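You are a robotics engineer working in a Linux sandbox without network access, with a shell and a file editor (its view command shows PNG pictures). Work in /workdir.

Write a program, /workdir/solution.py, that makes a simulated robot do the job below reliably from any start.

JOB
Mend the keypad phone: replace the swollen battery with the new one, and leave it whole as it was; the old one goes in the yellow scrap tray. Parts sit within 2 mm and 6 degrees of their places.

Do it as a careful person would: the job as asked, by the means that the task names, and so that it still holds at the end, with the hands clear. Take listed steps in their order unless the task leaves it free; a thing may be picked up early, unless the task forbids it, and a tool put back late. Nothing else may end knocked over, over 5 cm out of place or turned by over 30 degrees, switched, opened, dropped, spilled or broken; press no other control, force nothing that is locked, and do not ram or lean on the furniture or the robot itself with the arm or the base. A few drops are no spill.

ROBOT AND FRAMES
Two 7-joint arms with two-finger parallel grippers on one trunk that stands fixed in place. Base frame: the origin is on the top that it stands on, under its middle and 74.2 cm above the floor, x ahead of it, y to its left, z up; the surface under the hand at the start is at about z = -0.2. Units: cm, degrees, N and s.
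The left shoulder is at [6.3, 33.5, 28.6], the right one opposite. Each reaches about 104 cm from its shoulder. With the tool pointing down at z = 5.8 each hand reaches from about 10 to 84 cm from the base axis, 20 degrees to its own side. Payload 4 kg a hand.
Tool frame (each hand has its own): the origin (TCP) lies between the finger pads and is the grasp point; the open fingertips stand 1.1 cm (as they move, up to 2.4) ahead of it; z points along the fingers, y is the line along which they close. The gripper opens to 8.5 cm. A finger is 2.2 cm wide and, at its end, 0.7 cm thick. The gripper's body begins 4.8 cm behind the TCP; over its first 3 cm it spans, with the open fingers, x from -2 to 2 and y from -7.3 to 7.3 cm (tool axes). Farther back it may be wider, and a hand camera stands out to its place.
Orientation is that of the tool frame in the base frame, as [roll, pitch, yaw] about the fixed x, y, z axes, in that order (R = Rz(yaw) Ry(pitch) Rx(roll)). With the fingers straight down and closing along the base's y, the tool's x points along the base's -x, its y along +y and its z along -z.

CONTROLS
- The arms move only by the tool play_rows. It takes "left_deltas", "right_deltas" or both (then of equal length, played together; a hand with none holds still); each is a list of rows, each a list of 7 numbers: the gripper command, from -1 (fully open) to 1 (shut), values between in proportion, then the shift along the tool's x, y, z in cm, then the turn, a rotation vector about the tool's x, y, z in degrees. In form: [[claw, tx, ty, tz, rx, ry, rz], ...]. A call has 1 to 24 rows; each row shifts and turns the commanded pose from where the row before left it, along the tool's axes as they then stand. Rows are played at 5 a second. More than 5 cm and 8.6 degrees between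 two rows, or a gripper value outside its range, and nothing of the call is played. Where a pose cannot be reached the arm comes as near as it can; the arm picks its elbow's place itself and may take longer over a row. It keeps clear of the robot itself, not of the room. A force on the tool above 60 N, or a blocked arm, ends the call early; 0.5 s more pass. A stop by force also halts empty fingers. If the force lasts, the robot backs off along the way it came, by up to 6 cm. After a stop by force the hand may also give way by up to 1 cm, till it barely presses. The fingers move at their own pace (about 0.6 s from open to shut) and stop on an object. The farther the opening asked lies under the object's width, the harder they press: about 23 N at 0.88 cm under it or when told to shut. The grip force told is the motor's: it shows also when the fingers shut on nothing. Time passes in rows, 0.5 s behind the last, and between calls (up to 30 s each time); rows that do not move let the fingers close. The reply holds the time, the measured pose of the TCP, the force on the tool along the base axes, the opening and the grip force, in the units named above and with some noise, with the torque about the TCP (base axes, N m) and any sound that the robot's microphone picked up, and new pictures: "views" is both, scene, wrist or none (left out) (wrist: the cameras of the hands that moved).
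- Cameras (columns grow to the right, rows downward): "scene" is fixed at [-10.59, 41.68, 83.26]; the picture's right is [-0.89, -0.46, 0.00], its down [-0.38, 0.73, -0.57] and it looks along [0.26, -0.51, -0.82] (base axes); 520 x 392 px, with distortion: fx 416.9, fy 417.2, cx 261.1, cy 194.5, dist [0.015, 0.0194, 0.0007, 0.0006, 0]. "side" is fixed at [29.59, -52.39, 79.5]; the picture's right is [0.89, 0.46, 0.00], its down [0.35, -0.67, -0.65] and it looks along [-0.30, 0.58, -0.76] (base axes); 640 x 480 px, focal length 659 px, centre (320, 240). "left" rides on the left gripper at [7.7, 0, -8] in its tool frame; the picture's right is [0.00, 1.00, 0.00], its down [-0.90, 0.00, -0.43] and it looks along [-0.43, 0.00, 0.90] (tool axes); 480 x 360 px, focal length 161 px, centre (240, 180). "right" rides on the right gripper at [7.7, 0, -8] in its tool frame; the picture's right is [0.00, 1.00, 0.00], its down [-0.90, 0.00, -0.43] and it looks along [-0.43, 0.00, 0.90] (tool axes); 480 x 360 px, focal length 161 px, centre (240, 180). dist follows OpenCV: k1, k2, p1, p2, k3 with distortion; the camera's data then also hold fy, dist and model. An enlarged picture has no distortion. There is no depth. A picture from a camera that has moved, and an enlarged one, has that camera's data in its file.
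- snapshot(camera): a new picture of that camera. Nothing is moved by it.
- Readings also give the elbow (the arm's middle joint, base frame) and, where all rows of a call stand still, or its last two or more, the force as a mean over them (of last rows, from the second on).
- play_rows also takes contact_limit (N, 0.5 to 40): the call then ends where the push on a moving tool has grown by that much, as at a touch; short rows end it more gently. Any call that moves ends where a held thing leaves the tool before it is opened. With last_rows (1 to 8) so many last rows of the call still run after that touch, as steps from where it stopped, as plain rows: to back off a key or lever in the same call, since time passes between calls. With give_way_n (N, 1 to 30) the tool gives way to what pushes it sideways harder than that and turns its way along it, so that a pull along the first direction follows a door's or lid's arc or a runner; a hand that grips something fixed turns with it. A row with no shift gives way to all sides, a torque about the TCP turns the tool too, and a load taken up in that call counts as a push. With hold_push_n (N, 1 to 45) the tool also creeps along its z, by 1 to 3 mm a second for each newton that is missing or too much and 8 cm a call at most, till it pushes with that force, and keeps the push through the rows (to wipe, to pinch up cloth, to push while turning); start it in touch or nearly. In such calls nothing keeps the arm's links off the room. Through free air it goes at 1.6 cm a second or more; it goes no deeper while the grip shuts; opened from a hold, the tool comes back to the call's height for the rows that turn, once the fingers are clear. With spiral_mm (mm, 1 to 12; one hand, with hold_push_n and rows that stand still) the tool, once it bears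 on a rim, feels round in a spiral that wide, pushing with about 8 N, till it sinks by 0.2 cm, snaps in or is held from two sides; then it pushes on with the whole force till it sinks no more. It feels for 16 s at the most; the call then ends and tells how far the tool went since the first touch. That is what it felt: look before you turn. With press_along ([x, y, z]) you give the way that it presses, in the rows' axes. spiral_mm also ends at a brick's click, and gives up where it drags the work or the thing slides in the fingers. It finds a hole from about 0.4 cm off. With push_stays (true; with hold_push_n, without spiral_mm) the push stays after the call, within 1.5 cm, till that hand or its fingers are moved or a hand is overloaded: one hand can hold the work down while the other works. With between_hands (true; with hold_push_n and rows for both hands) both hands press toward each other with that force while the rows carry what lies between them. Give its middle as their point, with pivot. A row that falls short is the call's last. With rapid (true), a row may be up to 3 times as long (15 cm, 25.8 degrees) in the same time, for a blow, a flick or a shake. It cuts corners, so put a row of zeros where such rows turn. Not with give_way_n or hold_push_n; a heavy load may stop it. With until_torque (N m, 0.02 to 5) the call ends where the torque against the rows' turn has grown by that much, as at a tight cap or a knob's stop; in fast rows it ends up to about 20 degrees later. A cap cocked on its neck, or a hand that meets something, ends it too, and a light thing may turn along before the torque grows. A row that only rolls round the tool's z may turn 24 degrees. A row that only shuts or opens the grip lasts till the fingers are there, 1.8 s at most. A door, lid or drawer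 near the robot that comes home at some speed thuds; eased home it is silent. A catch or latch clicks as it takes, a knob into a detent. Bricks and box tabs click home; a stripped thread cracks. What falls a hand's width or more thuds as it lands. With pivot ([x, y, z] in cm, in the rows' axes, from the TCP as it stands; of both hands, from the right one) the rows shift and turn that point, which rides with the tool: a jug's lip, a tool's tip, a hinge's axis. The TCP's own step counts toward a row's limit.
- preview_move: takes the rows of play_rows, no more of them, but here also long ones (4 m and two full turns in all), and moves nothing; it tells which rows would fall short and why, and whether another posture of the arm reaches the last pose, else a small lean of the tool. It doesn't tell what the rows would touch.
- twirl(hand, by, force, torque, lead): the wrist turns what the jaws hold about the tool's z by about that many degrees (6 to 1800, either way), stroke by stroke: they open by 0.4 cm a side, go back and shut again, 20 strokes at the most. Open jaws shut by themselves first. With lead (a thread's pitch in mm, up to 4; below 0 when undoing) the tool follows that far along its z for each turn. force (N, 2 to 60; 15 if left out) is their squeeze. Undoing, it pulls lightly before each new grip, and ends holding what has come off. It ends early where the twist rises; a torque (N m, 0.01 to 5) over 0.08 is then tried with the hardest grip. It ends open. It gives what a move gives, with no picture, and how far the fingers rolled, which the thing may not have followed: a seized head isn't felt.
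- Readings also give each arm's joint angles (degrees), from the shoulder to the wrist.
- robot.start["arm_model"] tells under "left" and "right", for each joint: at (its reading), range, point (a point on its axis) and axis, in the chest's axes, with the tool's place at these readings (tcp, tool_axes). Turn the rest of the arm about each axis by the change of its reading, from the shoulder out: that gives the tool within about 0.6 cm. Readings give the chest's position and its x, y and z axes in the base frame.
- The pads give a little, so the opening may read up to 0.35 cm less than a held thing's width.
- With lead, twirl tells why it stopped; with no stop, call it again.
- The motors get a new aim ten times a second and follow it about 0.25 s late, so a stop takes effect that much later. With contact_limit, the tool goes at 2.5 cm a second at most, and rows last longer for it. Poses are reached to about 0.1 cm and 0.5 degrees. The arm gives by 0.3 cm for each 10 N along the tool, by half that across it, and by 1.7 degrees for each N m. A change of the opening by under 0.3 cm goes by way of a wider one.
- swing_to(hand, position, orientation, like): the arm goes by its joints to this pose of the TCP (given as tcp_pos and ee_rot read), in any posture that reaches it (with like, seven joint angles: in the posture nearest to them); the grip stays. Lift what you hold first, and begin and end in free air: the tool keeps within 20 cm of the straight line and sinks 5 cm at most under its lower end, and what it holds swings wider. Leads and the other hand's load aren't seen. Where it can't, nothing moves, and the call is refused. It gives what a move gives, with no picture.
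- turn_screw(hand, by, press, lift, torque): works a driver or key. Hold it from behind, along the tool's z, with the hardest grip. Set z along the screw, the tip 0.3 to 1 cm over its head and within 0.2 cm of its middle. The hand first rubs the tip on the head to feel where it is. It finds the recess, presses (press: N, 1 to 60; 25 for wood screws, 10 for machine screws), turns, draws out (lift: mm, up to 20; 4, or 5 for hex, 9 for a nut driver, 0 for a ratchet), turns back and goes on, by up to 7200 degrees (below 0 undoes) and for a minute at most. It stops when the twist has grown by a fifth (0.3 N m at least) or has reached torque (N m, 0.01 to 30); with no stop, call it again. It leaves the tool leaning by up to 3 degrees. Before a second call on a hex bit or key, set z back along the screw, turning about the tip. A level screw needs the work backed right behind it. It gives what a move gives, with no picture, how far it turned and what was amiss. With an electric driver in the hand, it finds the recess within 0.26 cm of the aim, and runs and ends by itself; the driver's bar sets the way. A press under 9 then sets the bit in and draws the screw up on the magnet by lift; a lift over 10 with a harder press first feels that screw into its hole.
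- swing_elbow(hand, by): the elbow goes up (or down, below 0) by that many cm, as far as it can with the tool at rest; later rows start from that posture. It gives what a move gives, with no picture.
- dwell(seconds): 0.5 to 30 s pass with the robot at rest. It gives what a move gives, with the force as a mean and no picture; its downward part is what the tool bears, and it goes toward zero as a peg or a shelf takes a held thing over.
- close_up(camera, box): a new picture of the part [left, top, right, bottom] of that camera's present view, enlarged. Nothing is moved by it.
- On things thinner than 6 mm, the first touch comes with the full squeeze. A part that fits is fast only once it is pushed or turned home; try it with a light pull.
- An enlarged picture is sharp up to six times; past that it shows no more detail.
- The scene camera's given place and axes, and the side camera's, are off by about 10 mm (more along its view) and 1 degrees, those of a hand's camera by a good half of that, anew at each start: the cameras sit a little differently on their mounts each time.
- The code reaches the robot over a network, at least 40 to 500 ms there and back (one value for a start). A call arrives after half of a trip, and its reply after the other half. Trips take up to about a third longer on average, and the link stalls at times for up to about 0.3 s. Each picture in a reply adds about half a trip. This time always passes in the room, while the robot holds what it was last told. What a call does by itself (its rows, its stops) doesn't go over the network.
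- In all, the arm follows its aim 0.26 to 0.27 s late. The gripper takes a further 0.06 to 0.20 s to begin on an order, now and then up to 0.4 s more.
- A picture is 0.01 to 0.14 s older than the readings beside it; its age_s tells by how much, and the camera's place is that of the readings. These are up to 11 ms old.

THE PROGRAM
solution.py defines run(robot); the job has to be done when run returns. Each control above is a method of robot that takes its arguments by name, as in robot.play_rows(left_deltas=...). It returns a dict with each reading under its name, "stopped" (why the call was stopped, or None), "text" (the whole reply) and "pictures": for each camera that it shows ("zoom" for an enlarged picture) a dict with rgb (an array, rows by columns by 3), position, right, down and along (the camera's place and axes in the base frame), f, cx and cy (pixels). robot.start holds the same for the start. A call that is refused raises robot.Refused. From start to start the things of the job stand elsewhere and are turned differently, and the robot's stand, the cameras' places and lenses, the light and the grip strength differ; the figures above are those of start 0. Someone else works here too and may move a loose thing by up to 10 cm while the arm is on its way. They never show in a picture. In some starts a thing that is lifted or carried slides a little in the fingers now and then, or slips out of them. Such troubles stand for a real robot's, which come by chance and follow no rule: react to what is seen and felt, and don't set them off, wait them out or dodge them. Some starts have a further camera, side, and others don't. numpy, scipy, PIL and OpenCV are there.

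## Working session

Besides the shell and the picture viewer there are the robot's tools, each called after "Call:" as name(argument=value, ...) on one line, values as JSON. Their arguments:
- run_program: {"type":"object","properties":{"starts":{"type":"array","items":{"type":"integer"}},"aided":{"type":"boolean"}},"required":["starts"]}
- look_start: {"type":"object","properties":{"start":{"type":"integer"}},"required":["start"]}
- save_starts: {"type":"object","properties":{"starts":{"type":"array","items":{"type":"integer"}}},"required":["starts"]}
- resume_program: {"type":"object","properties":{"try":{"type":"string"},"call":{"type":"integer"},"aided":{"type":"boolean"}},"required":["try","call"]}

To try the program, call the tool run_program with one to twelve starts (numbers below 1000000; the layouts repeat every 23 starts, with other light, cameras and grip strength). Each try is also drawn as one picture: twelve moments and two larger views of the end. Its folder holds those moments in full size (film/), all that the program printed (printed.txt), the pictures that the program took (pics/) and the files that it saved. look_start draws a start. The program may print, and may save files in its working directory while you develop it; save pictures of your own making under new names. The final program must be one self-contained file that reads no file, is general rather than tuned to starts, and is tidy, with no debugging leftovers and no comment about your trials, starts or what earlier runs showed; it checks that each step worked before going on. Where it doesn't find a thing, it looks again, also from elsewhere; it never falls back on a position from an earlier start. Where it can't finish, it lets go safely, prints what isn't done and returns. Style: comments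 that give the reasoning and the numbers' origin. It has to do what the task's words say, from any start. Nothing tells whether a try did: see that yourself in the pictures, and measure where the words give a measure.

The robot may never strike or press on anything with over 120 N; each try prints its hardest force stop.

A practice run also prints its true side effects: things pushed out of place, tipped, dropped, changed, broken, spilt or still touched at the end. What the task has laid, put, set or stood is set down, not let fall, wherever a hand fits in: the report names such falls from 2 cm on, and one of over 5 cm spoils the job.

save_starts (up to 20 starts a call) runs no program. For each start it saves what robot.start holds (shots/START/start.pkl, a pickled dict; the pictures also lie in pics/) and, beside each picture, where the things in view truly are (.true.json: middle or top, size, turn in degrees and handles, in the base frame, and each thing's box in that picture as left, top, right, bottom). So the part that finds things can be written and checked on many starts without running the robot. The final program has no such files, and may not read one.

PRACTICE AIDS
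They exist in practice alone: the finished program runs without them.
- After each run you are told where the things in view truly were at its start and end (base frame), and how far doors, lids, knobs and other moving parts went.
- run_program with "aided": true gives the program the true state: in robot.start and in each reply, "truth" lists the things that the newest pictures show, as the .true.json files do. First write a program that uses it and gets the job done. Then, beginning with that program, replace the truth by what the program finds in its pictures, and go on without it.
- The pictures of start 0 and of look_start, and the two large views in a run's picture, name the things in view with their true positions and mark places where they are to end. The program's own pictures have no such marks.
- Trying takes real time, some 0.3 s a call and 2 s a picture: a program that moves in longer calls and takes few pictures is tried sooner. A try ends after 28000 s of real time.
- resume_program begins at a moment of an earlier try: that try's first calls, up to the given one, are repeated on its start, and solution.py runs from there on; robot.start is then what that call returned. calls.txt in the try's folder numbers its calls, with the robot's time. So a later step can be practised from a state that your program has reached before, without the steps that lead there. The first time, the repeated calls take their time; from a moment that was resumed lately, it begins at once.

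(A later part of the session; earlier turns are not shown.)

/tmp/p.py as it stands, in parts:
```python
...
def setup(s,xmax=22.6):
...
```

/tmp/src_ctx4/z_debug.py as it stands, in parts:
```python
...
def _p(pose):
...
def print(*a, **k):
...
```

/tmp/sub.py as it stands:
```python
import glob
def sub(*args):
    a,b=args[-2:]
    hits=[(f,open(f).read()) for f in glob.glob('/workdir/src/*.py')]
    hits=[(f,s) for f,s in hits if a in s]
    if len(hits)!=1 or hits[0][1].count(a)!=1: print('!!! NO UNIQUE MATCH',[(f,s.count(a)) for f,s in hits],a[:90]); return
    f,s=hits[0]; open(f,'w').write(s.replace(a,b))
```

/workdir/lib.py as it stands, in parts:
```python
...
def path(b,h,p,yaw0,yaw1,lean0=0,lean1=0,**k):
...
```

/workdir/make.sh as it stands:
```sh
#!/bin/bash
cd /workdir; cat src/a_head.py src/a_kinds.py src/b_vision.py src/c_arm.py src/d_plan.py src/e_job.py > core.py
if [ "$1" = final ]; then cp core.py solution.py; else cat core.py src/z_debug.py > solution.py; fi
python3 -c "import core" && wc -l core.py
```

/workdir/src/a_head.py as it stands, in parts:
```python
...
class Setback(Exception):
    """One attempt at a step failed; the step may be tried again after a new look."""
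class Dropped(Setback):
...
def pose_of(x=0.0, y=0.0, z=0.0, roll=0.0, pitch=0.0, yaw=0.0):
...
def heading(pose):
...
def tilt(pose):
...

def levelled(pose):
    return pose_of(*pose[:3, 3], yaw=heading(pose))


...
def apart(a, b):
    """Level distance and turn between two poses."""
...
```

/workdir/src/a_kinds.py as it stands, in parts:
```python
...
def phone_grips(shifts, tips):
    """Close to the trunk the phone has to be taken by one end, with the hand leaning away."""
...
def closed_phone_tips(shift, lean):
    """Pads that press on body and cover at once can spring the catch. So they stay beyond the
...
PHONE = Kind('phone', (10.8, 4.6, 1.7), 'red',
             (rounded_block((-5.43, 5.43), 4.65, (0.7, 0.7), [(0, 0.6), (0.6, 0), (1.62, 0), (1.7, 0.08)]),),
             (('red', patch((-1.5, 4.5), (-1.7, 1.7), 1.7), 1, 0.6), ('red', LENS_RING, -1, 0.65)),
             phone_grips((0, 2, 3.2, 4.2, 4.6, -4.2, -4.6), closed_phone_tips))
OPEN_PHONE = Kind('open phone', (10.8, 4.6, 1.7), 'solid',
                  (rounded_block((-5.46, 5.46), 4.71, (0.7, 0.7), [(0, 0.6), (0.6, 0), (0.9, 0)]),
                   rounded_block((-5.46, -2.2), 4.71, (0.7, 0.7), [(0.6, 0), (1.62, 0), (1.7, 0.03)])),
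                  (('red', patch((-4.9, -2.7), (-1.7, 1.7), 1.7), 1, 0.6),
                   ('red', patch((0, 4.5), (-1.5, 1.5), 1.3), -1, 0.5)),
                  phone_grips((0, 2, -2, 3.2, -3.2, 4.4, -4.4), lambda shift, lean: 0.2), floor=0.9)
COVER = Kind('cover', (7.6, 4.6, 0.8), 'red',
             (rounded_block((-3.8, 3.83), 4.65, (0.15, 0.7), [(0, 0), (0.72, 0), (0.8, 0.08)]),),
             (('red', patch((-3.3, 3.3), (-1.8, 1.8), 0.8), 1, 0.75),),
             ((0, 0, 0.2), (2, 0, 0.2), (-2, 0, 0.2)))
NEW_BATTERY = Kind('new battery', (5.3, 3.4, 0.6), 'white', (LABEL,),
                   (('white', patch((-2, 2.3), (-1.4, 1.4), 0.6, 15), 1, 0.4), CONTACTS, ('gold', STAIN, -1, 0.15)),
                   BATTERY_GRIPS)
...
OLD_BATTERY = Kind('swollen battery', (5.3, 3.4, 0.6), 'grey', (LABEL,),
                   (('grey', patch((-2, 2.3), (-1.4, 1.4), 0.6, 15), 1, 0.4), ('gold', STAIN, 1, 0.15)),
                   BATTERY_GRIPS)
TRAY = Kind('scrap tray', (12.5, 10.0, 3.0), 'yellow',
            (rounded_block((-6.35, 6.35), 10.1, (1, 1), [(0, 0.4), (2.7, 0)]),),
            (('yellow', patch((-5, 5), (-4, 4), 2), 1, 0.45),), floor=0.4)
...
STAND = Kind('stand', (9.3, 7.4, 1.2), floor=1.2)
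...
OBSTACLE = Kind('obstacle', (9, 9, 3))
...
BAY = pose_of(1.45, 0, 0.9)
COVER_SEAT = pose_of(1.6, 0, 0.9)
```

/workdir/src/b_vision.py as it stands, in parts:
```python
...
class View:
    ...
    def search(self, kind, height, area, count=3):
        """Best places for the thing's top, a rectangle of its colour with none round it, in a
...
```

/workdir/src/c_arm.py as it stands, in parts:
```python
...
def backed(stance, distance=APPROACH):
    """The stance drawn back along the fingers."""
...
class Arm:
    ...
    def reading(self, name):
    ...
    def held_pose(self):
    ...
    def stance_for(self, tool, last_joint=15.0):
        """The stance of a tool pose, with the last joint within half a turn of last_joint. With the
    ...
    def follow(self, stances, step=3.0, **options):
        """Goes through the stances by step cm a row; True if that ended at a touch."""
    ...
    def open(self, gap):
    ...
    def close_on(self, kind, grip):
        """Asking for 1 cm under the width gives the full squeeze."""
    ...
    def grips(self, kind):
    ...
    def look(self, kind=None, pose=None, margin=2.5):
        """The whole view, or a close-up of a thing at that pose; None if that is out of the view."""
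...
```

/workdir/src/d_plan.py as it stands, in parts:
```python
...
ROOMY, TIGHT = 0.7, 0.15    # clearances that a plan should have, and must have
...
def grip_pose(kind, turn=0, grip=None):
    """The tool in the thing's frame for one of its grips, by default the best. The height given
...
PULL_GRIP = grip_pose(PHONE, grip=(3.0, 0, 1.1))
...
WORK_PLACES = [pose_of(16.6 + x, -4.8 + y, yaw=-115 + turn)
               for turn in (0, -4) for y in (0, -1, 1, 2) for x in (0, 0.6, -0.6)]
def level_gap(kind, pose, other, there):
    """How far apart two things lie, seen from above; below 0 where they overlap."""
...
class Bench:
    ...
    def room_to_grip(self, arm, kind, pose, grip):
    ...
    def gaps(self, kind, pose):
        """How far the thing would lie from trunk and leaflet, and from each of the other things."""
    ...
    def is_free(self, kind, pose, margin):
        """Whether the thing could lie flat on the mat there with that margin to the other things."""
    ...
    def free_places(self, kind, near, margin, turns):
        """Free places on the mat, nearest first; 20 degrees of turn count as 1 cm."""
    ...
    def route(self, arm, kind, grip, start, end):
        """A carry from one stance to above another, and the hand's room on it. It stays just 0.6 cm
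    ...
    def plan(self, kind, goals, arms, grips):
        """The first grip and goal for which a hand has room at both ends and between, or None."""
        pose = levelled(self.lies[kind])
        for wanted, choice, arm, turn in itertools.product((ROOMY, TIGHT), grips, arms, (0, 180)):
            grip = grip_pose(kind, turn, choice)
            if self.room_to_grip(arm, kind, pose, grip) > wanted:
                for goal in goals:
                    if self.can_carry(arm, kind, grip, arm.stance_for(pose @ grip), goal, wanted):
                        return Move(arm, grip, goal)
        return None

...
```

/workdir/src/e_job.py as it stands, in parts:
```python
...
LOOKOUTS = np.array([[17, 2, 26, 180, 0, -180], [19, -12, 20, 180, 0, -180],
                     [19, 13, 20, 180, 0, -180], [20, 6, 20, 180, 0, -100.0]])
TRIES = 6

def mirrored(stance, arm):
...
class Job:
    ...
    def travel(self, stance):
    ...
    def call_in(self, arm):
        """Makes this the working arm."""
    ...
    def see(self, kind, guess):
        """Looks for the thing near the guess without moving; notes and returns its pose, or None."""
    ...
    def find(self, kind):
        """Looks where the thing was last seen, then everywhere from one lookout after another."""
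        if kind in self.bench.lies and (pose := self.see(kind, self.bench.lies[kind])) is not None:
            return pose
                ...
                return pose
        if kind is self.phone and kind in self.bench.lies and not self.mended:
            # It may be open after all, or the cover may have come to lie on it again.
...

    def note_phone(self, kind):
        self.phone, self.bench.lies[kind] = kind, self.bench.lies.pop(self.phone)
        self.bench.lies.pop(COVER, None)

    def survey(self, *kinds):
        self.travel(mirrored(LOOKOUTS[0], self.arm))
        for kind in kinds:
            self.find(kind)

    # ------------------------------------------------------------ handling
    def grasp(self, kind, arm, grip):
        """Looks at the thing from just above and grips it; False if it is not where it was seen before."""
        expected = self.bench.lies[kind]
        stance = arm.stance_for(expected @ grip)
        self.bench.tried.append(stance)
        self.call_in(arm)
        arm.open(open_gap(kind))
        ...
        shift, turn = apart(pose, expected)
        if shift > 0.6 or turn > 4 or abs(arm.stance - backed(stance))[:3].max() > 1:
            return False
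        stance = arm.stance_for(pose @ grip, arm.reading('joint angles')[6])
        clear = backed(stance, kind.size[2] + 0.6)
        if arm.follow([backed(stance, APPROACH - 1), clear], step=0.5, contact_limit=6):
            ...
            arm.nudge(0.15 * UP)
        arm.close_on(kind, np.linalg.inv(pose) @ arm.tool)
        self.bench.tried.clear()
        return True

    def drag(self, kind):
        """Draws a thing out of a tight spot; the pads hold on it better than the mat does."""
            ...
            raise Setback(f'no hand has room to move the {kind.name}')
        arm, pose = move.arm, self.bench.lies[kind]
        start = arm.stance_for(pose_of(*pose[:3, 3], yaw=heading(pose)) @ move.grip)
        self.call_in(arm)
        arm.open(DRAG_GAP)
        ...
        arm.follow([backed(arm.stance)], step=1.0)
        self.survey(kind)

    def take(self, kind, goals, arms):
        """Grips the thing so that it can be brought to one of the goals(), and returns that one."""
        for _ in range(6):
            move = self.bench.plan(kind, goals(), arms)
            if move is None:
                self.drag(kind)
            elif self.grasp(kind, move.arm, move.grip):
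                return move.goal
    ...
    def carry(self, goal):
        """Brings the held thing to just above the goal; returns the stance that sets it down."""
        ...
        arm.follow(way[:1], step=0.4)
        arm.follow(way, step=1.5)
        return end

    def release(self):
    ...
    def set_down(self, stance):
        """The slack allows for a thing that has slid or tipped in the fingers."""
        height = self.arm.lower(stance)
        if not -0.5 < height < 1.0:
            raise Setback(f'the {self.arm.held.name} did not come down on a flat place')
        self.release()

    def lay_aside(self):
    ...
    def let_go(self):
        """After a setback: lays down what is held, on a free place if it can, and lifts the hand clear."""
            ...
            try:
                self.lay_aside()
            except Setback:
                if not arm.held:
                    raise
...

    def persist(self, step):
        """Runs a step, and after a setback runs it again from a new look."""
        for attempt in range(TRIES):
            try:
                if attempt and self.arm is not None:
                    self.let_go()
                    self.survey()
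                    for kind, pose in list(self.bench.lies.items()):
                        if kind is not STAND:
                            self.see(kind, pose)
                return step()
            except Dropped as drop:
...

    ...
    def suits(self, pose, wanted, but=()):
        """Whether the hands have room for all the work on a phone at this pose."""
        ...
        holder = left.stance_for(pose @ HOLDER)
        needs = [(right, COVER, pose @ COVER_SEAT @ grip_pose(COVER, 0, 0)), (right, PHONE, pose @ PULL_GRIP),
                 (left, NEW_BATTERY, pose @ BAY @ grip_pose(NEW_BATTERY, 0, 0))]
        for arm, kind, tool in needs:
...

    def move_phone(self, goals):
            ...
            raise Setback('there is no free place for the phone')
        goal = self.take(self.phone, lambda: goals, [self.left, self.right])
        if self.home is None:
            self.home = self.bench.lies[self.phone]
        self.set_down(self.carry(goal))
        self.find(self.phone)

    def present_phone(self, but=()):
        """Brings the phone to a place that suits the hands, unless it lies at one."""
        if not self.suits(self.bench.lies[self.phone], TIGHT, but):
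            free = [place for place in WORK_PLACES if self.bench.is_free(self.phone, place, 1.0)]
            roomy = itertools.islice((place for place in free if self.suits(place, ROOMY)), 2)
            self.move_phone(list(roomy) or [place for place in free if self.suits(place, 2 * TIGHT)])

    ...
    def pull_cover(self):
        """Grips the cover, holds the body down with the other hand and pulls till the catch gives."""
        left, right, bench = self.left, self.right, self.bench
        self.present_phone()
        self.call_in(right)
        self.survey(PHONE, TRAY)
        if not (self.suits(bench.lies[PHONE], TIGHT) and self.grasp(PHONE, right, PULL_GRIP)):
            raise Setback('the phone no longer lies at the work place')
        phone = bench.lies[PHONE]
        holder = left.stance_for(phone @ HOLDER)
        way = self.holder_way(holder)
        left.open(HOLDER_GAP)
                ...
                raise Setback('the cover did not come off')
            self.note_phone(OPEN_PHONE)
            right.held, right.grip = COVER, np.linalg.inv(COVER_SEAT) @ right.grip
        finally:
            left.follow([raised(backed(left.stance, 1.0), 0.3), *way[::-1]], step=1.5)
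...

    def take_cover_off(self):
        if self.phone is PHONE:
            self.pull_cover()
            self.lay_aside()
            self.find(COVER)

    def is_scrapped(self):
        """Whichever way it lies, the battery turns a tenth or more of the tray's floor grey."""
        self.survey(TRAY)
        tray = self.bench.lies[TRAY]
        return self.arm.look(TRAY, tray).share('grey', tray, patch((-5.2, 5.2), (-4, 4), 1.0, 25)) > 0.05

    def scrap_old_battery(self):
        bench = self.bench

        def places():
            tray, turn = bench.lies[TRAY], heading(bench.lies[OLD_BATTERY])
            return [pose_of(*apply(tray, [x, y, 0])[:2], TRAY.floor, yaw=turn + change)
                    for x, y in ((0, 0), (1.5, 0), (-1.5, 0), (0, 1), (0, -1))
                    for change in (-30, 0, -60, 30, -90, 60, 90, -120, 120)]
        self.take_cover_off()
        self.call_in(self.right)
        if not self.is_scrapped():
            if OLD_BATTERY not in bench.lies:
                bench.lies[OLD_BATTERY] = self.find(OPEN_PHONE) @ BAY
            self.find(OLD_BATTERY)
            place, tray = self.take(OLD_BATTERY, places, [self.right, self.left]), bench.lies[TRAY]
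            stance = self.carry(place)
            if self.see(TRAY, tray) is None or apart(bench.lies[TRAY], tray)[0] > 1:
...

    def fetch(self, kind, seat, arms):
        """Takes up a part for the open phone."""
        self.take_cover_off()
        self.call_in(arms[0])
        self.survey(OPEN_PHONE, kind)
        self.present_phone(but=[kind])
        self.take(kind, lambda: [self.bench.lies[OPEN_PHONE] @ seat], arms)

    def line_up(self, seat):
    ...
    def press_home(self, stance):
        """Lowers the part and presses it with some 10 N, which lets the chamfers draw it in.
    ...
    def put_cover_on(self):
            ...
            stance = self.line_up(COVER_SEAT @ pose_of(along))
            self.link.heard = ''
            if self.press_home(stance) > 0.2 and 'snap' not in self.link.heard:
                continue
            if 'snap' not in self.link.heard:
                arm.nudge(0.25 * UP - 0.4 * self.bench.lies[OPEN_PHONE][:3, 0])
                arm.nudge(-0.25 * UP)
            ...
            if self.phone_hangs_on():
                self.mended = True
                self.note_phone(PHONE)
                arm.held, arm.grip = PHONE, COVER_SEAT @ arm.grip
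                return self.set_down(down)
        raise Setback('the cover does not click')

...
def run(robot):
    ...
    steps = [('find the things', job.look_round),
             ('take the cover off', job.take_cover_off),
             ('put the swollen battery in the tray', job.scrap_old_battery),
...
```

```bash
cd /workdir && python3 - <<'EOF'
import sys; sys.path.insert(0,'/tmp')
from sub import sub
sub('''def levelled(pose):''','''def is_canted(pose):
    """Whether one long side lies so much higher than the other, by 12 degrees, that fingers miss it."""
    return abs(pose[2, 1]) > 0.2


def levelled(pose):''')
sub('''        pose = levelled(self.lies[kind])
        for wanted, choice''','''        if is_canted(self.lies[kind]):
            return None
        pose = levelled(self.lies[kind])
        for wanted, choice''')
sub("TRIES = 6","TRIES = 8")
sub('''        if kind is self.phone and kind in self.bench.lies and not self.mended:''','''        if kind is self.phone and kind in self.bench.lies:''')
sub('''    def note_phone(self, kind):
        self.phone, self.bench.lies[kind] = kind, self.bench.lies.pop(self.phone)
        self.bench.lies.pop(COVER, None)

    def survey(self, *kinds):
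        self.travel(mirrored(LOOKOUTS[0], self.arm))
        for kind in kinds:
            self.find(kind)
''','''    def look_again(self):
        """Brings up to date what can be seen from where the hand is, and returns those things."""
        return [kind for kind, pose in list(self.bench.lies.items()) if kind.colour and kind is not self.arm.held
                and (self.see(kind, pose) is not None or self.search(kind) is not None)]

    def survey(self, *needed):
        self.travel(mirrored(LOOKOUTS[0], self.arm))
        self.bench.lies.pop(OBSTACLE, None)
        seen = self.look_again()
        for kind in needed:
            if kind not in seen:
                self.find(kind)

    def note_phone(self, kind):
        """The phone has come open, or closed. Fingers that are on the cover now hold the other thing."""
        self.phone, self.bench.lies[kind] = kind, self.bench.lies.pop(self.phone)
        self.bench.lies.pop(COVER, None)
        self.mended, self.link.catch = False, None
        if self.arm.held is PHONE:
            self.arm.held, self.arm.grip = COVER, np.linalg.inv(COVER_SEAT) @ self.arm.grip
        elif self.arm.held is COVER:
            self.arm.held, self.arm.grip = PHONE, COVER_SEAT @ self.arm.grip

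    def heed_catch(self):
        """Takes account of a catch that has given or taken without being meant to."""
        if self.link.catch == 'snap' and self.phone is OPEN_PHONE:
            self.note_phone(PHONE)
        elif self.link.catch == 'pop' and self.phone is PHONE:
            self.mended = False
            if self.arm.held is PHONE and self.arm.grip[0, 3] > -2.2:
                self.note_phone(OPEN_PHONE)
''')
sub('''        expected = self.bench.lies[kind]
        stance = arm.stance_for(expected @ grip)
        self.bench.tried.append(stance)
''','''        expected = levelled(self.bench.lies[kind])
        stance = arm.stance_for(expected @ grip)
''')
sub('''        if shift > 0.6 or turn > 4 or abs(arm.stance - backed(stance))[:3].max() > 1:
            return False
        stance = arm.stance_for(pose @ grip, arm.reading('joint angles')[6])
''','''        if shift > 0.6 or turn > 4 or is_canted(pose) or abs(arm.stance - backed(stance))[:3].max() > 1:
            return False
        stance = arm.stance_for(levelled(pose) @ grip, arm.reading('joint angles')[6])
        self.bench.tried.append(stance[:3])
''')
sub('''        arm.close_on(kind, np.linalg.inv(pose) @ arm.tool)
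''','''        # A part that slopes lengthwise is carried so; it counts as level at the height of its lower end.
        lower_end = levelled(pose) @ pose_of(z=-abs(pose[2, 0]) * kind.size[0] / 2)
        arm.close_on(kind, np.linalg.inv(lower_end) @ arm.tool)
''')
sub('''        arm, pose = move.arm, self.bench.lies[kind]
        start = arm.stance_for(pose_of(*pose[:3, 3], yaw=heading(pose)) @ move.grip)
''','''        arm, pose = move.arm, self.bench.lies[kind]
        start = arm.stance_for(levelled(pose) @ move.grip)
''')
sub('''        self.survey(kind)

    def take(self, kind, goals, arms):
        """Grips the thing so that it can be brought to one of the goals(), and returns that one."""
        for _ in range(6):
            move = self.bench.plan(kind, goals(), arms)
            if move is None:
                self.drag(kind)
''','''
    def shift_aside(self, kind):
        """Brings a thing that lies badly to a free place, by any grip that fits or else by dragging."""
        arms = sorted([self.left, self.right], key=lambda arm: arm is not self.arm)
        move = self.bench.plan(kind, [levelled(self.bench.lies[kind])], arms, kind.grips)
        if move is None:
            self.drag(kind)
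        elif self.grasp(kind, move.arm, move.grip):
            self.lay_aside()
        else:
            return
        self.survey(kind)

    def take(self, kind, goals, arms, grips):
        """Grips the thing so that it can be brought to one of the goals(), and returns that one."""
        for _ in range(6):
            move = self.bench.plan(kind, goals(), arms, grips)
            if move is None:
                self.shift_aside(kind)
''')
sub('''        arm.follow(way, step=1.5)
        return end
''','''        if arm.follow(way, step=1.5, contact_limit=8):
            self.run_into_something()
        return end

    def run_into_something(self):
        self.bench.lies[OBSTACLE] = pose_of(*self.arm.held_pose[:2, 3])
        raise Setback(f'the {self.arm.held.name} met something on its way')
''')
sub('''        if not -0.5 < height < 1.0:
            raise Setback(f'the {self.arm.held.name} did not come down on a flat place')
        self.release()
''','''        if height > 1.0:
            self.run_into_something()
        if height < -0.5:
            raise Setback(f'the {self.arm.held.name} found nothing to rest on')
        self.release()
''')
sub('''            try:
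                self.lay_aside()
            except Setback:''','''            try:
                self.look_again()
                self.lay_aside()
            except Setback:''')
sub('''        """Runs a step, and after a setback runs it again from a new look."""
''','''        """Runs a step, and after a setback runs it again; each begins with a new look."""
''')
sub('''                    self.let_go()
                    self.survey()
                    for kind, pose in list(self.bench.lies.items()):
                        if kind is not STAND:
                            self.see(kind, pose)
''','''                    self.heed_catch()
                    self.let_go()
''')
sub('''        needs = [(right, COVER, pose @ COVER_SEAT @ grip_pose(COVER, 0, 0)), (right, PHONE, pose @ PULL_GRIP),
                 (left, NEW_BATTERY, pose @ BAY @ grip_pose(NEW_BATTERY, 0, 0))]''','''        needs = [(right, COVER, pose @ COVER_SEAT @ grip_pose(COVER)), (right, PHONE, pose @ PULL_GRIP),
                 (left, NEW_BATTERY, pose @ BAY @ grip_pose(NEW_BATTERY))]''')
sub('''        goal = self.take(self.phone, lambda: goals, [self.left, self.right])
        if self.home is None:
            self.home = self.bench.lies[self.phone]
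        self.set_down(self.carry(goal))
        self.find(self.phone)
''','''        goal = self.take(self.phone, lambda: goals, [self.left, self.right], self.phone.grips)
        self.set_down(self.carry(goal))
        if apart(self.find(self.phone), goal)[0] > 1.5:
            raise Setback('the phone does not lie where it was put')
''')
sub('''        if not self.suits(self.bench.lies[self.phone], TIGHT, but):
            free = [place for place in WORK_PLACES if self.bench.is_free(self.phone, place, 1.0)]
''','''        lies = self.bench.lies
        if not self.suits(lies[self.phone], TIGHT, but):
            if self.home is None:
                self.home = levelled(lies[self.phone])
            for kind in (COVER, NEW_BATTERY):
                if kind in lies and level_gap(kind, lies[kind], PHONE, WORK_PLACES[0]) < 1.1:
                    self.shift_aside(kind)
            free = [place for place in WORK_PLACES if self.bench.is_free(self.phone, place, 1.0)]
''')
sub('''        self.present_phone()
        self.call_in(right)
        self.survey(PHONE, TRAY)
''','''        self.survey(PHONE)
        self.present_phone()
        self.call_in(right)
        self.survey(PHONE)
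''')
sub('''            self.note_phone(OPEN_PHONE)
            right.held, right.grip = COVER, np.linalg.inv(COVER_SEAT) @ right.grip
''','''            self.note_phone(OPEN_PHONE)
''')
sub('''    def take_cover_off(self):
        if self.phone is PHONE:
            self.pull_cover()
            self.lay_aside()
            self.find(COVER)
''','''    def open_phone(self):
        """Leaves the phone open, with the cover flat on the mat and clear of it."""
        lies = self.bench.lies
        if self.phone is PHONE:
            self.pull_cover()
            self.lay_aside()
        self.survey(COVER)
        for _ in range(4):
            if level_gap(COVER, lies[COVER], OPEN_PHONE, lies[OPEN_PHONE]) > 1 and lies[COVER][2, 3] < 0.7:
                return self.find(OPEN_PHONE)
            self.shift_aside(COVER)
        raise Setback('the cover still lies on the phone')
''')
sub('''        self.survey(TRAY)
        tray = self.bench.lies[TRAY]
        return''','''        self.travel(mirrored(LOOKOUTS[0], self.arm))
        tray = self.find(TRAY)
        return''')
sub('''        self.take_cover_off()
        self.call_in(self.right)
        if not self.is_scrapped():
            if OLD_BATTERY not in bench.lies:
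                bench.lies[OLD_BATTERY] = self.find(OPEN_PHONE) @ BAY
            self.find(OLD_BATTERY)
            place, tray = self.take(OLD_BATTERY, places, [self.right, self.left]), bench.lies[TRAY]
''','''        phone = self.open_phone()
        if not self.is_scrapped():
            bench.lies.setdefault(OLD_BATTERY, phone @ BAY)
            self.find(OLD_BATTERY)
            place = self.take(OLD_BATTERY, places, [self.right, self.left], OLD_BATTERY.grips)
            tray = bench.lies[TRAY]
''')
sub('''        """Takes up a part for the open phone."""
        self.take_cover_off()
        self.call_in(arms[0])
        self.survey(OPEN_PHONE, kind)
        self.present_phone(but=[kind])
        self.take(kind, lambda: [self.bench.lies[OPEN_PHONE] @ seat], arms)
''','''        """Takes up a part for the open phone, level and by its middle, so that it can be pressed home."""
        def seats():
            return [self.bench.lies[OPEN_PHONE] @ seat]
        self.open_phone()
        self.find(kind)
        if self.bench.plan(kind, seats(), arms, kind.grips[:1]) is None:
            self.present_phone(but=[kind])
        self.take(kind, seats, arms, kind.grips[:1])
        if tilt(self.bench.lies[kind]) > 4:
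            raise Setback(f'the {kind.name} did not lie flat')
''')
sub('''            self.link.heard = ''
            if self.press_home(stance) > 0.2 and 'snap' not in self.link.heard:
                continue
            if 'snap' not in self.link.heard:
''','''            if self.press_home(stance) > 0.2 and self.link.catch != 'snap':
                continue
            if self.link.catch != 'snap':
''')
sub('''                self.mended = True
                self.note_phone(PHONE)
                arm.held, arm.grip = PHONE, COVER_SEAT @ arm.grip
                return self.set_down(down)
''','''                self.note_phone(PHONE)
                self.mended = True
                return self.set_down(down)
''')
sub('''        self.survey(PHONE, TRAY)
        if self.home is not None:
            self.move_phone([self.home])
            if apart(self.bench.lies[PHONE], self.home)[0] > 1.5:
                raise Setback('the phone is not back at its place')
''','''        bench = self.bench
        self.put_cover_on()
        self.survey(PHONE)
        if self.home is not None:
            taken = bench.gaps(PHONE, self.home)[1:].min() < 0.2
            self.move_phone(list(itertools.islice(bench.free_places(PHONE, self.home, 1.5, [0]), 8)) if taken else [self.home])
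        if self.link.catch == 'pop':
            raise Setback('the cover has sprung off its catch')
''')
sub("('take the cover off', job.take_cover_off)","('take the cover off', job.open_phone)")
EOF
cat > /tmp/p2.py <<'EOF'
import sys; sys.path.insert(0,'/tmp')
from p import *
rng=np.random.default_rng(0)
for s in range(int(sys.argv[1]),23,2):
    out=[]
    for k in range(3):
        job,b=setup(s)
        if k: b.lies[PHONE]=b.lies[PHONE]@pose_of(*rng.uniform(-.25,.25,2),yaw=rng.uniform(-1,1))
        home=b.lies[PHONE]; t0=time.time()
        if job.suits(home,TIGHT): out.append('suits'); continue
        free=[p for p in WORK_PLACES if b.is_free(PHONE,p,1.0)]
        goals=list(itertools.islice((p for p in free if job.suits(p,ROOMY)),2)) or [p for p in free if job.suits(p,2*TIGHT)]
        def e(m):
            if m is None: return 'NONE'
            g=[g for g in PHONE.grips for t in(0,180) if np.allclose(grip_pose(PHONE,t,g),m.grip)][0]
            return '%s(%.1f %d %.2f)'%(m.arm.name[0],*g)
        m=b.plan(PHONE,goals,[job.left,job.right],PHONE.grips)
        b.lies[PHONE]=goals[0]; m2=b.plan(PHONE,[home],[job.left,job.right],PHONE.grips)
        out.append(e(m)+'/'+e(m2)+' %.0fs'%(time.time()-t0))
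    print(s,home[:2,3],round(heading(home)),*out,flush=True)
EOF
./make.sh && (python3 /tmp/p2.py 0 > /tmp/o0 & python3 /tmp/p2.py 1 > /tmp/o1; wait; sort -n /tmp/o0 /tmp/o1)
```

```text
1409 core.py
0 [12.3 -2.1] -109 l(-4.2 -12 0.30)/l(4.6 12 0.85) 5s l(-4.2 -12 0.30)/l(-4.6 -12 0.30) 5s l(4.6 20 0.70)/l(4.6 20 0.70) 3s
1 [13.6  0.4] -89 r(-4.2 -12 0.30)/r(-4.2 -12 0.30) 2s r(-4.2 -12 0.30)/r(-4.2 -12 0.30) 2s r(-4.2 -12 0.30)/r(-4.2 -12 0.30) 2s
2 [17.3 -3.1] -111 l(0.0 0 1.05)/l(0.0 0 1.05) 0s l(0.0 0 1.05)/l(0.0 0 1.05) 0s suits
3 [17.3  2.1] -126 l(0.0 0 1.05)/l(0.0 0 1.05) 0s l(0.0 0 1.05)/l(0.0 0 1.05) 0s l(0.0 0 1.05)/l(0.0 0 1.05) 0s
4 [16.3  1.8] -69 l(2.0 0 1.05)/l(2.0 0 1.05) 0s l(2.0 0 1.05)/l(2.0 0 1.05) 0s l(0.0 0 1.05)/l(0.0 0 1.05) 0s
5 [10.1 -0.2] -93 r(-4.6 -20 0.30)/r(-4.6 -20 0.30) 6s NONE/NONE 6s r(-4.6 -20 0.30)/r(-4.6 -20 0.30) 6s
6 [14.1  6.8] -105 l(0.0 0 1.05)/l(0.0 0 1.05) 0s l(0.0 0 1.05)/l(0.0 0 1.05) 0s l(0.0 0 1.05)/l(0.0 0 1.05) 0s
7 [11.  -0.3] -81 l(4.2 12 0.93)/l(4.2 12 0.93) 1s l(4.2 12 0.93)/l(4.2 12 0.93) 1s l(4.2 12 0.93)/l(4.2 12 0.93) 2s
8 [11.9 -5.1] -97 l(2.0 0 1.05)/l(2.0 0 1.05) 0s l(2.0 0 1.05)/l(2.0 0 1.05) 0s l(2.0 0 1.05)/l(2.0 0 1.05) 1s
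9 [12.9 -3.6] -127 l(-4.6 0 0.30)/l(-4.6 0 0.30) 1s l(-4.6 0 0.30)/l(-4.6 0 0.30) 1s l(-4.6 0 0.30)/l(-4.6 0 0.30) 1s
10 [11.8 -2.6] -61 l(2.0 0 1.05)/l(2.0 0 1.05) 1s l(2.0 0 1.05)/l(2.0 0 1.05) 1s l(2.0 0 1.05)/l(2.0 0 1.05) 0s
11 [14.9 -1.3] -100 r(-4.2 -12 0.30)/r(-4.2 -12 0.30) 2s r(-4.2 -12 0.30)/r(-4.2 -12 0.30) 2s l(4.2 12 0.93)/l(4.2 12 0.93) 2s
12 [11.2 -4.2] -106 l(4.6 0 1.05)/l(4.6 0 1.05) 1s l(4.2 0 1.05)/l(4.2 0 1.05) 1s l(4.6 0 1.05)/l(4.6 0 1.05) 1s
13 [13.6 -1.6] -113 r(-4.2 -12 0.30)/r(-4.2 -12 0.30) 2s r(-4.2 -12 0.30)/r(-4.2 -12 0.30) 2s l(-4.6 0 0.30)/l(-4.6 0 0.30) 1s
14 [ 9.9 -1.7] -95 l(4.6 20 0.70)/l(4.6 20 0.70) 2s l(4.6 20 0.70)/l(4.6 20 0.70) 2s l(4.6 20 0.70)/l(4.6 20 0.70) 2s
15 [17.   1.2] -84 l(0.0 0 1.05)/l(0.0 0 1.05) 0s l(0.0 0 1.05)/l(0.0 0 1.05) 0s l(0.0 0 1.05)/l(0.0 0 1.05) 0s
16 [15.4 -5.4] -96 l(2.0 0 1.05)/l(2.0 0 1.05) 0s l(2.0 0 1.05)/l(2.0 0 1.05) 0s l(2.0 0 1.05)/l(2.0 0 1.05) 0s
17 [12.7  1.7] -97 l(-4.2 0 0.30)/l(-4.2 0 0.30) 1s l(-4.2 0 0.30)/l(-4.2 0 0.30) 1s l(-4.2 0 0.30)/l(-4.2 0 0.30) 1s
18 [11.9  1.6] -118 l(-4.2 0 0.30)/l(-4.2 0 0.30) 1s l(-4.2 0 0.30)/l(-4.2 0 0.30) 1s l(-4.2 0 0.30)/l(-4.2 0 0.30) 1s
19 [14.  -2.8] -112 l(4.2 12 0.93)/l(4.2 12 0.93) 2s r(-4.2 -12 0.30)/r(-4.2 -12 0.30) 2s l(4.2 12 0.93)/l(4.2 12 0.93) 2s
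20 [15.1  4.4] -72 l(4.2 0 1.05)/l(4.2 0 1.05) 1s r(-4.2 0 0.30)/r(-4.2 0 0.30) 1s l(4.2 0 1.05)/l(4.2 0 1.05) 1s
21 [18.8  2.3] -86 l(0.0 0 1.05)/l(0.0 0 1.05) 0s l(0.0 0 1.05)/l(0.0 0 1.05) 0s l(0.0 0 1.05)/l(0.0 0 1.05) 0s
22 [19.3 -1.6] -89 l(0.0 0 1.05)/l(0.0 0 1.05) 0s l(0.0 0 1.05)/l(0.0 0 1.05) 3s l(0.0 0 1.05)/l(0.0 0 1.05) 3s
```

```bash
cd /workdir && cat > /tmp/p3.py <<'EOF'
import sys; sys.path.insert(0,'/tmp')
from p import *
for s in map(int,sys.argv[1:]):
    job,b=setup(s); home=b.lies[PHONE]; res=[]
    for shift,lean,arm,turn in itertools.product((3.2,4.2,4.6,5.0,-4.2,-4.6,-5),(0,12,-12,20,-20,27,-27,33,-33),(job.left,job.right),(0,180)):
        g=grip_pose(PHONE,turn,(shift,lean,closed_phone_tips(shift,lean)))
        r=b.room_to_grip(arm,PHONE,home,g)
        if r>-.2:
            r2=b.room_to_grip(arm,PHONE,WORK_PLACES[0],g); r3=b.route(arm,PHONE,g,arm.stance_for(home@g),arm.stance_for(WORK_PLACES[0]@g))[1]
            res.append((min(r,r2,r3),'%s %.1f %d t%d: %.2f %.2f %.2f'%(arm.name[0],shift,lean,turn,r,r2,r3)))
    print(s,*[x[1] for x in sorted(res)[::-1][:10]],sep='\n  ')
EOF
python3 /tmp/p3.py 5 14
```

```text
5
  l 5.0 20 t0: 0.32 0.71 0.60
  r -4.6 -20 t0: 0.19 0.31 0.29
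  r -4.6 -20 t180: 0.19 0.31 0.48
  r -5.0 -20 t180: 0.52 0.17 0.78
  r -5.0 -20 t0: 0.27 0.17 0.29
  r -4.2 -27 t0: 0.31 0.16 0.34
  r -4.2 -27 t180: 0.33 0.16 0.59
  r -4.6 -27 t0: 0.31 0.02 0.34
  r -4.6 -27 t180: 0.63 0.02 0.90
  l 4.6 20 t0: 0.00 1.13 0.30
14
  l 4.6 20 t0: 0.76 1.13 1.04
  l 5.0 20 t0: 1.09 0.71 1.35
  l 5.0 12 t0: 0.56 0.83 0.82
  l 4.2 20 t0: 0.44 1.56 0.74
  l 4.6 12 t0: 0.25 1.24 0.48
  r -5.0 -20 t180: 0.11 0.17 0.43
  r -5.0 -20 t0: 0.11 0.17 0.43
  r -4.6 -27 t0: 0.24 0.02 0.50
  r -4.6 -27 t180: 0.24 0.02 0.53
  l 4.2 12 t0: -0.06 1.65 0.15
```

```bash
cd /workdir && python3 - <<'EOF'
import sys; sys.path.insert(0,'/tmp')
from sub import sub
sub('phone_grips((0, 2, 3.2, 4.2, 4.6, -4.2, -4.6), closed_phone_tips)','phone_grips((0, 2, 3.2, 4.2, 4.6, 5, -4.2, -4.6, -5), closed_phone_tips)')
sub('''            taken = bench.gaps(PHONE, self.home)[1:].min() < 0.2
            self.move_phone(list(itertools.islice(bench.free_places(PHONE, self.home, 1.5, [0]), 8)) if taken else [self.home])
''','''            goals = [self.home]
            if (bench.gaps(PHONE, self.home)[1:].min() < 0.2
                    or bench.plan(PHONE, goals, [self.left, self.right], PHONE.grips) is None):
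                goals = list(itertools.islice(bench.free_places(PHONE, self.home, 1.5, [0]), 12))
            self.move_phone(goals)
''')
sub('''_print = print
''','''import random
FAULTS = __FAULTS__
_rnd = random.SystemRandom(); _MINE = {}
for group in FAULTS:
    name, n, lo, hi = _rnd.choice(group); _MINE[name, n] = _rnd.uniform(lo, hi)
_carry = Job.carry
def carry(self, goal):
    arm = self.arm; kind = arm.held; n = _T[kind.name] = _T.get(kind.name, 0) + 1
    if (kind.name, n) not in _MINE: return _carry(self, goal)
    way = self.bench.route(arm, kind, arm.grip, arm.stance, arm.stance_for(goal @ arm.grip))[0]
    k = int(round(_MINE[kind.name, n] * (len(way) - 1)))
    arm.follow(way[:1], step=0.4); arm.follow(way[:k + 1], step=1.5)
    print('INJECT', kind.name, n, '%.2f' % _MINE[kind.name, n], _p(arm.held_pose))
    arm.open(kind.size[1] + 0.9)
    raise Dropped(kind, arm.held_pose)
Job.carry = carry
_print = print
''')
EOF
cat > make.sh <<'EOF'
#!/bin/bash
# make.sh final | make.sh [faults]
cd /workdir; cat src/a_head.py src/a_kinds.py src/b_vision.py src/c_arm.py src/d_plan.py src/e_job.py > core.py
if [ "$1" = final ]; then cp core.py solution.py; else (cat core.py; sed "s/__FAULTS__/${1:-[]}/" src/z_debug.py) > solution.py; fi
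python3 -c "import core, ast; ast.parse(open('solution.py').read())" && wc -l core.py
EOF
./make.sh "[[('cover',1,0.05,0.7)],[('swollen battery',1,0.05,0.95)],[('new battery',1,0.0,1.0)]]"
```

```text
1412 core.py
```

Call:
run_program(starts=[74,72,69,70,71,73], aided=true)

```text
start 74: the program ran to its end; ended at 546 s after 313 calls; force stops 0; side effects: none; picture: runs/036_start74/film.png
truly, at the start (base frame, cm): red keypad phone middle [9.9, -0.4, 0.9], turned -93.0 degrees; new battery middle [12.5, -17.0, 1.5], turned -90.0 degrees; battery cover middle [9.8, -2.0, 1.3], turned -93.0 degrees; scrap top [4.8, 14.5, 0.4], turned -104.0 degrees; leaflet middle [34.8, 2.5, 13.1], turned -89.0 degrees; enamel mug middle [37.0, -31.0, 3.8], turned -125.0 degrees; bench supply middle [12.9, -51.5, 6.6], turned -90.0 degrees
truly, at the end (base frame, cm): red keypad phone middle [9.9, -0.3, 0.9], turned -92.0 degrees; new battery middle [9.9, -1.8, 1.2], turned -92.0 degrees; battery cover middle [9.9, -1.9, 1.3], turned -92.0 degrees; swollen battery middle [6.7, 13.0, 0.7], turned -122.0 degrees; scrap top [4.8, 14.5, 0.4], turned -104.0 degrees; enamel mug middle [37.0, -31.0, 3.8], turned -125.0 degrees; bench supply middle [12.9, -51.5, 6.6], turned -90.0 degrees; sticky notes middle [35.0, 48.0, 0.3], turned -73.0 degrees; leaflet middle [34.8, 2.5, 13.1], turned -89.0 degrees; yellow scrap tray middle [4.8, 14.5, 1.5], turned -104.0 degrees; back shell middle [4.2, 57.5, 1.4], turned -90.0 degrees
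83 INJECT cover 1 0.61 (17.44 2.34 2.34 | 0.0 0.0 -114.6)
84 the cover slipped out of the fingers
132 INJECT swollen battery 1 0.87 (7.69 12.47 3.60 | 0.2 0.1 -141.4)
133 the swollen battery slipped out of the fingers
165 INJECT new battery 1 0.28 (13.12 -14.59 1.93 | 0.2 0.1 -97.1)
166 the new battery slipped out of the fingers
182 the new battery did not lie flat
218 the fingers closed to 2.38 cm, not on the new battery
cpu 94 looks 117 elbow 28

start 72: the program ran to its end; ended at 385 s after 198 calls; force stops 0; side effects: none; picture: runs/036_start72/film.png
truly, at the start (base frame, cm): red keypad phone middle [17.3, 2.4, 0.9], turned -125.0 degrees; new battery middle [12.5, -17.0, 1.5], turned -90.0 degrees; battery cover middle [16.4, 1.1, 1.3], turned -125.0 degrees; scrap top [9.6, 18.7, 0.4], turned -116.0 degrees; leaflet middle [34.1, 0.0, 13.1], turned -90.0 degrees; enamel mug middle [37.0, -31.0, 3.8], turned -125.0 degrees; yellow scrap tray middle [9.6, 18.7, 1.5], turned -116.0 degrees; sticky notes middle [35.0, 48.0, 0.3], turned -73.0 degrees
truly, at the end (base frame, cm): red keypad phone middle [16.5, -5.0, 0.9], turned -115.0 degrees; new battery middle [12.5, -17.0, 1.5], turned -90.0 degrees; battery cover middle [16.7, 1.2, 1.2], turned -129.0 degrees; swollen battery middle [15.9, -6.4, 1.2], turned -115.0 degrees; scrap top [9.6, 18.7, 0.4], turned -116.0 degrees; enamel mug middle [37.0, -31.0, 3.8], turned -125.0 degrees; bench supply middle [12.9, -51.5, 6.6], turned -90.0 degrees; sticky notes middle [35.0, 48.0, 0.3], turned -73.0 degrees; yellow scrap tray middle [9.6, 18.7, 1.5], turned -116.0 degrees; leaflet middle [34.1, 0.0, 13.1], turned -90.0 degrees; back shell middle [4.2, 57.5, 1.4], turned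 -90.0 degrees; red plug middle [-5.5, -47.0, 0.3], turned 0.0 degrees
87 INJECT cover 1 0.55 (17.32 1.34 2.30 | 0.0 -0.1 -115.2)
88 the cover slipped out of the fingers
104 the left arm fell short of its aim
119 the left arm fell short of its aim
134 the left arm fell short of its aim
149 the left arm fell short of its aim
164 the left arm fell short of its aim
179 the left arm fell short of its aim
194 the left arm fell short of its aim
194 Giving up (8 attempts failed). Not done: take the cover off; put the swollen battery in the tray; put the new battery in; put the cover on; put the phone back; clear the hands away
cpu 48 looks 57 elbow 28

start 69: the program ran to its end; ended at 478 s after 313 calls; force stops 0; side effects: none; picture: runs/036_start69/film.png
truly, at the start (base frame, cm): red keypad phone middle [12.1, -2.3, 0.9], turned -110.0 degrees; new battery middle [12.5, -17.0, 1.5], turned -90.0 degrees; battery cover middle [11.6, -3.8, 1.3], turned -110.0 degrees; scrap top [5.0, 14.7, 0.4], turned -126.0 degrees; leaflet middle [34.6, 0.4, 13.1], turned -92.0 degrees; enamel mug middle [37.0, -31.0, 3.8], turned -125.0 degrees; yellow scrap tray middle [5.0, 14.7, 1.5], turned -126.0 degrees; bench supply middle [12.9, -51.5, 6.6], turned -90.0 degrees
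truly, at the end (base frame, cm): red keypad phone middle [16.5, -4.3, 0.9], turned -116.0 degrees; new battery middle [4.3, 0.1, 0.3], turned -104.0 degrees; battery cover middle [17.2, 7.8, 0.4], turned -125.0 degrees; swollen battery middle [5.5, 14.1, 0.7], turned -139.0 degrees; scrap top [5.0, 14.7, 0.4], turned -126.0 degrees; enamel mug middle [37.0, -31.0, 3.8], turned -125.0 degrees; bench supply middle [12.9, -51.5, 6.6], turned -90.0 degrees; sticky notes middle [35.0, 48.0, 0.3], turned -73.0 degrees; leaflet middle [34.6, 0.4, 13.1], turned -92.0 degrees; yellow scrap tray middle [5.0, 14.7, 1.5], turned -126.0 degrees; back shell middle [4.2, 57.5, 1.4], turned -90.0 degrees; red plug middle [-5.5, -47.0, 0.3], turned 0.0 degrees
87 INJECT cover 1 0.65 (17.51 2.22 2.35 | -0.0 -0.2 -115.0)
88 the cover slipped out of the fingers
138 INJECT swollen battery 1 0.85 (7.76 12.23 3.61 | 0.1 0.0 -115.1)
139 the swollen battery slipped out of the fingers
176 INJECT new battery 1 0.45 (13.26 -13.38 2.45 | 0.1 -0.1 -99.9)
177 the new battery slipped out of the fingers
193 the new battery did not lie flat
228 the fingers closed to 2.42 cm, not on the new battery
283 no hand has room to move the new battery
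290 no hand has room to move the new battery
297 no hand has room to move the new battery
304 no hand has room to move the new battery
311 no hand has room to move the new battery
311 Giving up (8 attempts failed). Not done: put the new battery in; put the cover on; put the phone back; clear the hands away
cpu 130 looks 151 elbow 28

start 70: the program ran to its end; ended at 261 s after 141 calls; force stops 0; side effects: none; picture: runs/036_start70/film.png
truly, at the start (base frame, cm): red keypad phone middle [13.4, 0.2, 0.9], turned -90.0 degrees; new battery middle [12.5, -17.0, 1.5], turned -90.0 degrees; battery cover middle [13.4, -1.4, 1.3], turned -90.0 degrees; scrap top [10.1, 16.2, 0.4], turned -61.0 degrees; leaflet middle [33.8, 3.9, 13.1], turned -90.0 degrees; enamel mug middle [37.0, -31.0, 3.8], turned -125.0 degrees; yellow scrap tray middle [10.1, 16.2, 1.5], turned -61.0 degrees
truly, at the end (base frame, cm): red keypad phone middle [16.7, -4.6, 0.9], turned -115.0 degrees; new battery middle [12.5, -17.0, 1.5], turned -90.0 degrees; battery cover middle [16.4, -1.9, 1.7], turned -115.0 degrees; swollen battery middle [16.0, -5.9, 1.2], turned -116.0 degrees; scrap top [10.1, 16.2, 0.4], turned -61.0 degrees; enamel mug middle [37.0, -31.0, 3.8], turned -125.0 degrees; bench supply middle [12.9, -51.5, 6.6], turned -90.0 degrees; sticky notes middle [35.0, 48.0, 0.3], turned -73.0 degrees; leaflet middle [33.8, 3.9, 13.1], turned -90.0 degrees; yellow scrap tray middle [10.1, 16.2, 1.5], turned -61.0 degrees; back shell middle [4.2, 57.5, 1.4], turned -90.0 degrees; red plug middle [-5.5, -47.0, 0.3], turned 0.0 degrees
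86 INJECT cover 1 0.27 (16.91 -2.34 2.31 | 0.0 -0.1 -115.3)
87 the cover slipped out of the fingers
97 no hand has room to move the cover
104 no hand has room to move the cover
111 no hand has room to move the cover
118 no hand has room to move the cover
125 no hand has room to move the cover
132 no hand has room to move the cover
139 no hand has room to move the cover
139 Giving up (8 attempts failed). Not done: take the cover off; put the swollen battery in the tray; put the new battery in; put the cover on; put the phone back; clear the hands away
cpu 59 looks 64 elbow 28

start 71: the program ran to its end; ended at 1105 s after 615 calls; force stops 0; side effects: none; picture: runs/036_start71/film.png
truly, at the start (base frame, cm): red keypad phone middle [17.2, -2.8, 0.9], turned -110.0 degrees; new battery middle [12.5, -17.0, 1.5], turned -90.0 degrees; battery cover middle [16.7, -4.3, 1.3], turned -110.0 degrees; scrap top [13.3, 14.0, 0.4], turned -120.0 degrees; leaflet middle [34.1, 0.0, 13.1], turned -90.0 degrees; enamel mug middle [37.0, -31.0, 3.8], turned -125.0 degrees; yellow scrap tray middle [13.3, 14.0, 1.5], turned -120.0 degrees; bench supply middle [12.9, -51.5, 6.6], turned -90.0 degrees
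truly, at the end (base frame, cm): red keypad phone middle [16.7, -4.9, 0.9], turned -115.0 degrees; new battery middle [16.1, -6.3, 1.2], turned -115.0 degrees; battery cover middle [19.3, 11.5, 1.8], turned -112.0 degrees; swollen battery middle [13.5, 14.1, 0.7], turned -153.0 degrees; scrap top [13.3, 14.0, 0.4], turned -120.0 degrees; enamel mug middle [37.0, -31.0, 3.8], turned -125.0 degrees; bench supply middle [12.9, -51.5, 6.6], turned -90.0 degrees; sticky notes middle [35.0, 48.0, 0.3], turned -73.0 degrees; yellow scrap tray middle [13.3, 14.0, 1.5], turned -120.0 degrees; leaflet middle [34.1, 0.0, 13.1], turned -90.0 degrees; back shell middle [4.2, 57.5, 1.4], turned -90.0 degrees; red plug middle [-5.5, -47.0, 0.3], turned 0.0 degrees
91 INJECT cover 1 0.43 (19.08 10.48 3.35 | 0.3 -0.2 -115.2)
92 the cover slipped out of the fingers
174 INJECT swollen battery 1 0.27 (16.58 -0.89 2.19 | 0.2 -0.1 -122.5)
175 the swollen battery slipped out of the fingers
285 INJECT new battery 1 0.09 (12.92 -16.07 1.93 | -0.0 0.1 -92.4)
286 the new battery slipped out of the fingers
382 no hand has room to move the cover
415 no hand has room to move the cover
448 no hand has room to move the cover
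481 no hand has room to move the cover
514 no hand has room to move the cover
547 no hand has room to move the cover
580 no hand has room to move the cover
613 no hand has room to move the cover
613 Giving up (8 attempts failed). Not done: put the cover on; put the phone back; clear the hands away
cpu 571 looks 417 elbow 28

start 73: the program ran to its end; ended at 395 s after 191 calls; force stops 0; side effects: none; picture: runs/036_start73/film.png
truly, at the start (base frame, cm): red keypad phone middle [16.2, 1.6, 0.9], turned -69.0 degrees; new battery middle [12.5, -17.0, 1.5], turned -90.0 degrees; battery cover middle [16.8, 0.1, 1.3], turned -69.0 degrees; scrap top [4.8, 13.8, 0.4], turned -93.0 degrees; leaflet middle [34.6, 7.4, 13.1], turned -89.0 degrees; enamel mug middle [37.0, -31.0, 3.8], turned -125.0 degrees
truly, at the end (base frame, cm): red keypad phone middle [16.8, -4.7, 0.9], turned -115.0 degrees; new battery middle [12.5, -17.0, 1.5], turned -90.0 degrees; battery cover middle [15.7, -0.2, 1.2], turned -124.0 degrees; swollen battery middle [16.2, -6.0, 1.2], turned -116.0 degrees; scrap top [4.8, 13.8, 0.4], turned -93.0 degrees; enamel mug middle [37.0, -31.0, 3.8], turned -125.0 degrees; bench supply middle [12.9, -51.5, 6.6], turned -90.0 degrees; sticky notes middle [35.0, 48.0, 0.3], turned -73.0 degrees; leaflet middle [34.6, 7.4, 13.1], turned -89.0 degrees; yellow scrap tray middle [4.8, 13.8, 1.5], turned -93.0 degrees; back shell middle [4.2, 57.5, 1.4], turned -90.0 degrees; red plug middle [-5.5, -47.0, 0.3], turned 0.0 degrees
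88 INJECT cover 1 0.27 (16.80 -2.72 2.41 | 0.0 0.0 -114.4)
89 the cover slipped out of the fingers
96 no hand has room to move the cover
101 no hand has room to move the cover
119 the left arm fell short of its aim
136 the left arm fell short of its aim
153 the left arm fell short of its aim
170 the left arm fell short of its aim
187 the left arm fell short of its aim
187 Giving up (8 attempts failed). Not done: take the cover off; put the swollen battery in the tray; put the new battery in; put the cover on; put the phone back; clear the hands away
cpu 83 looks 57 elbow 27
```

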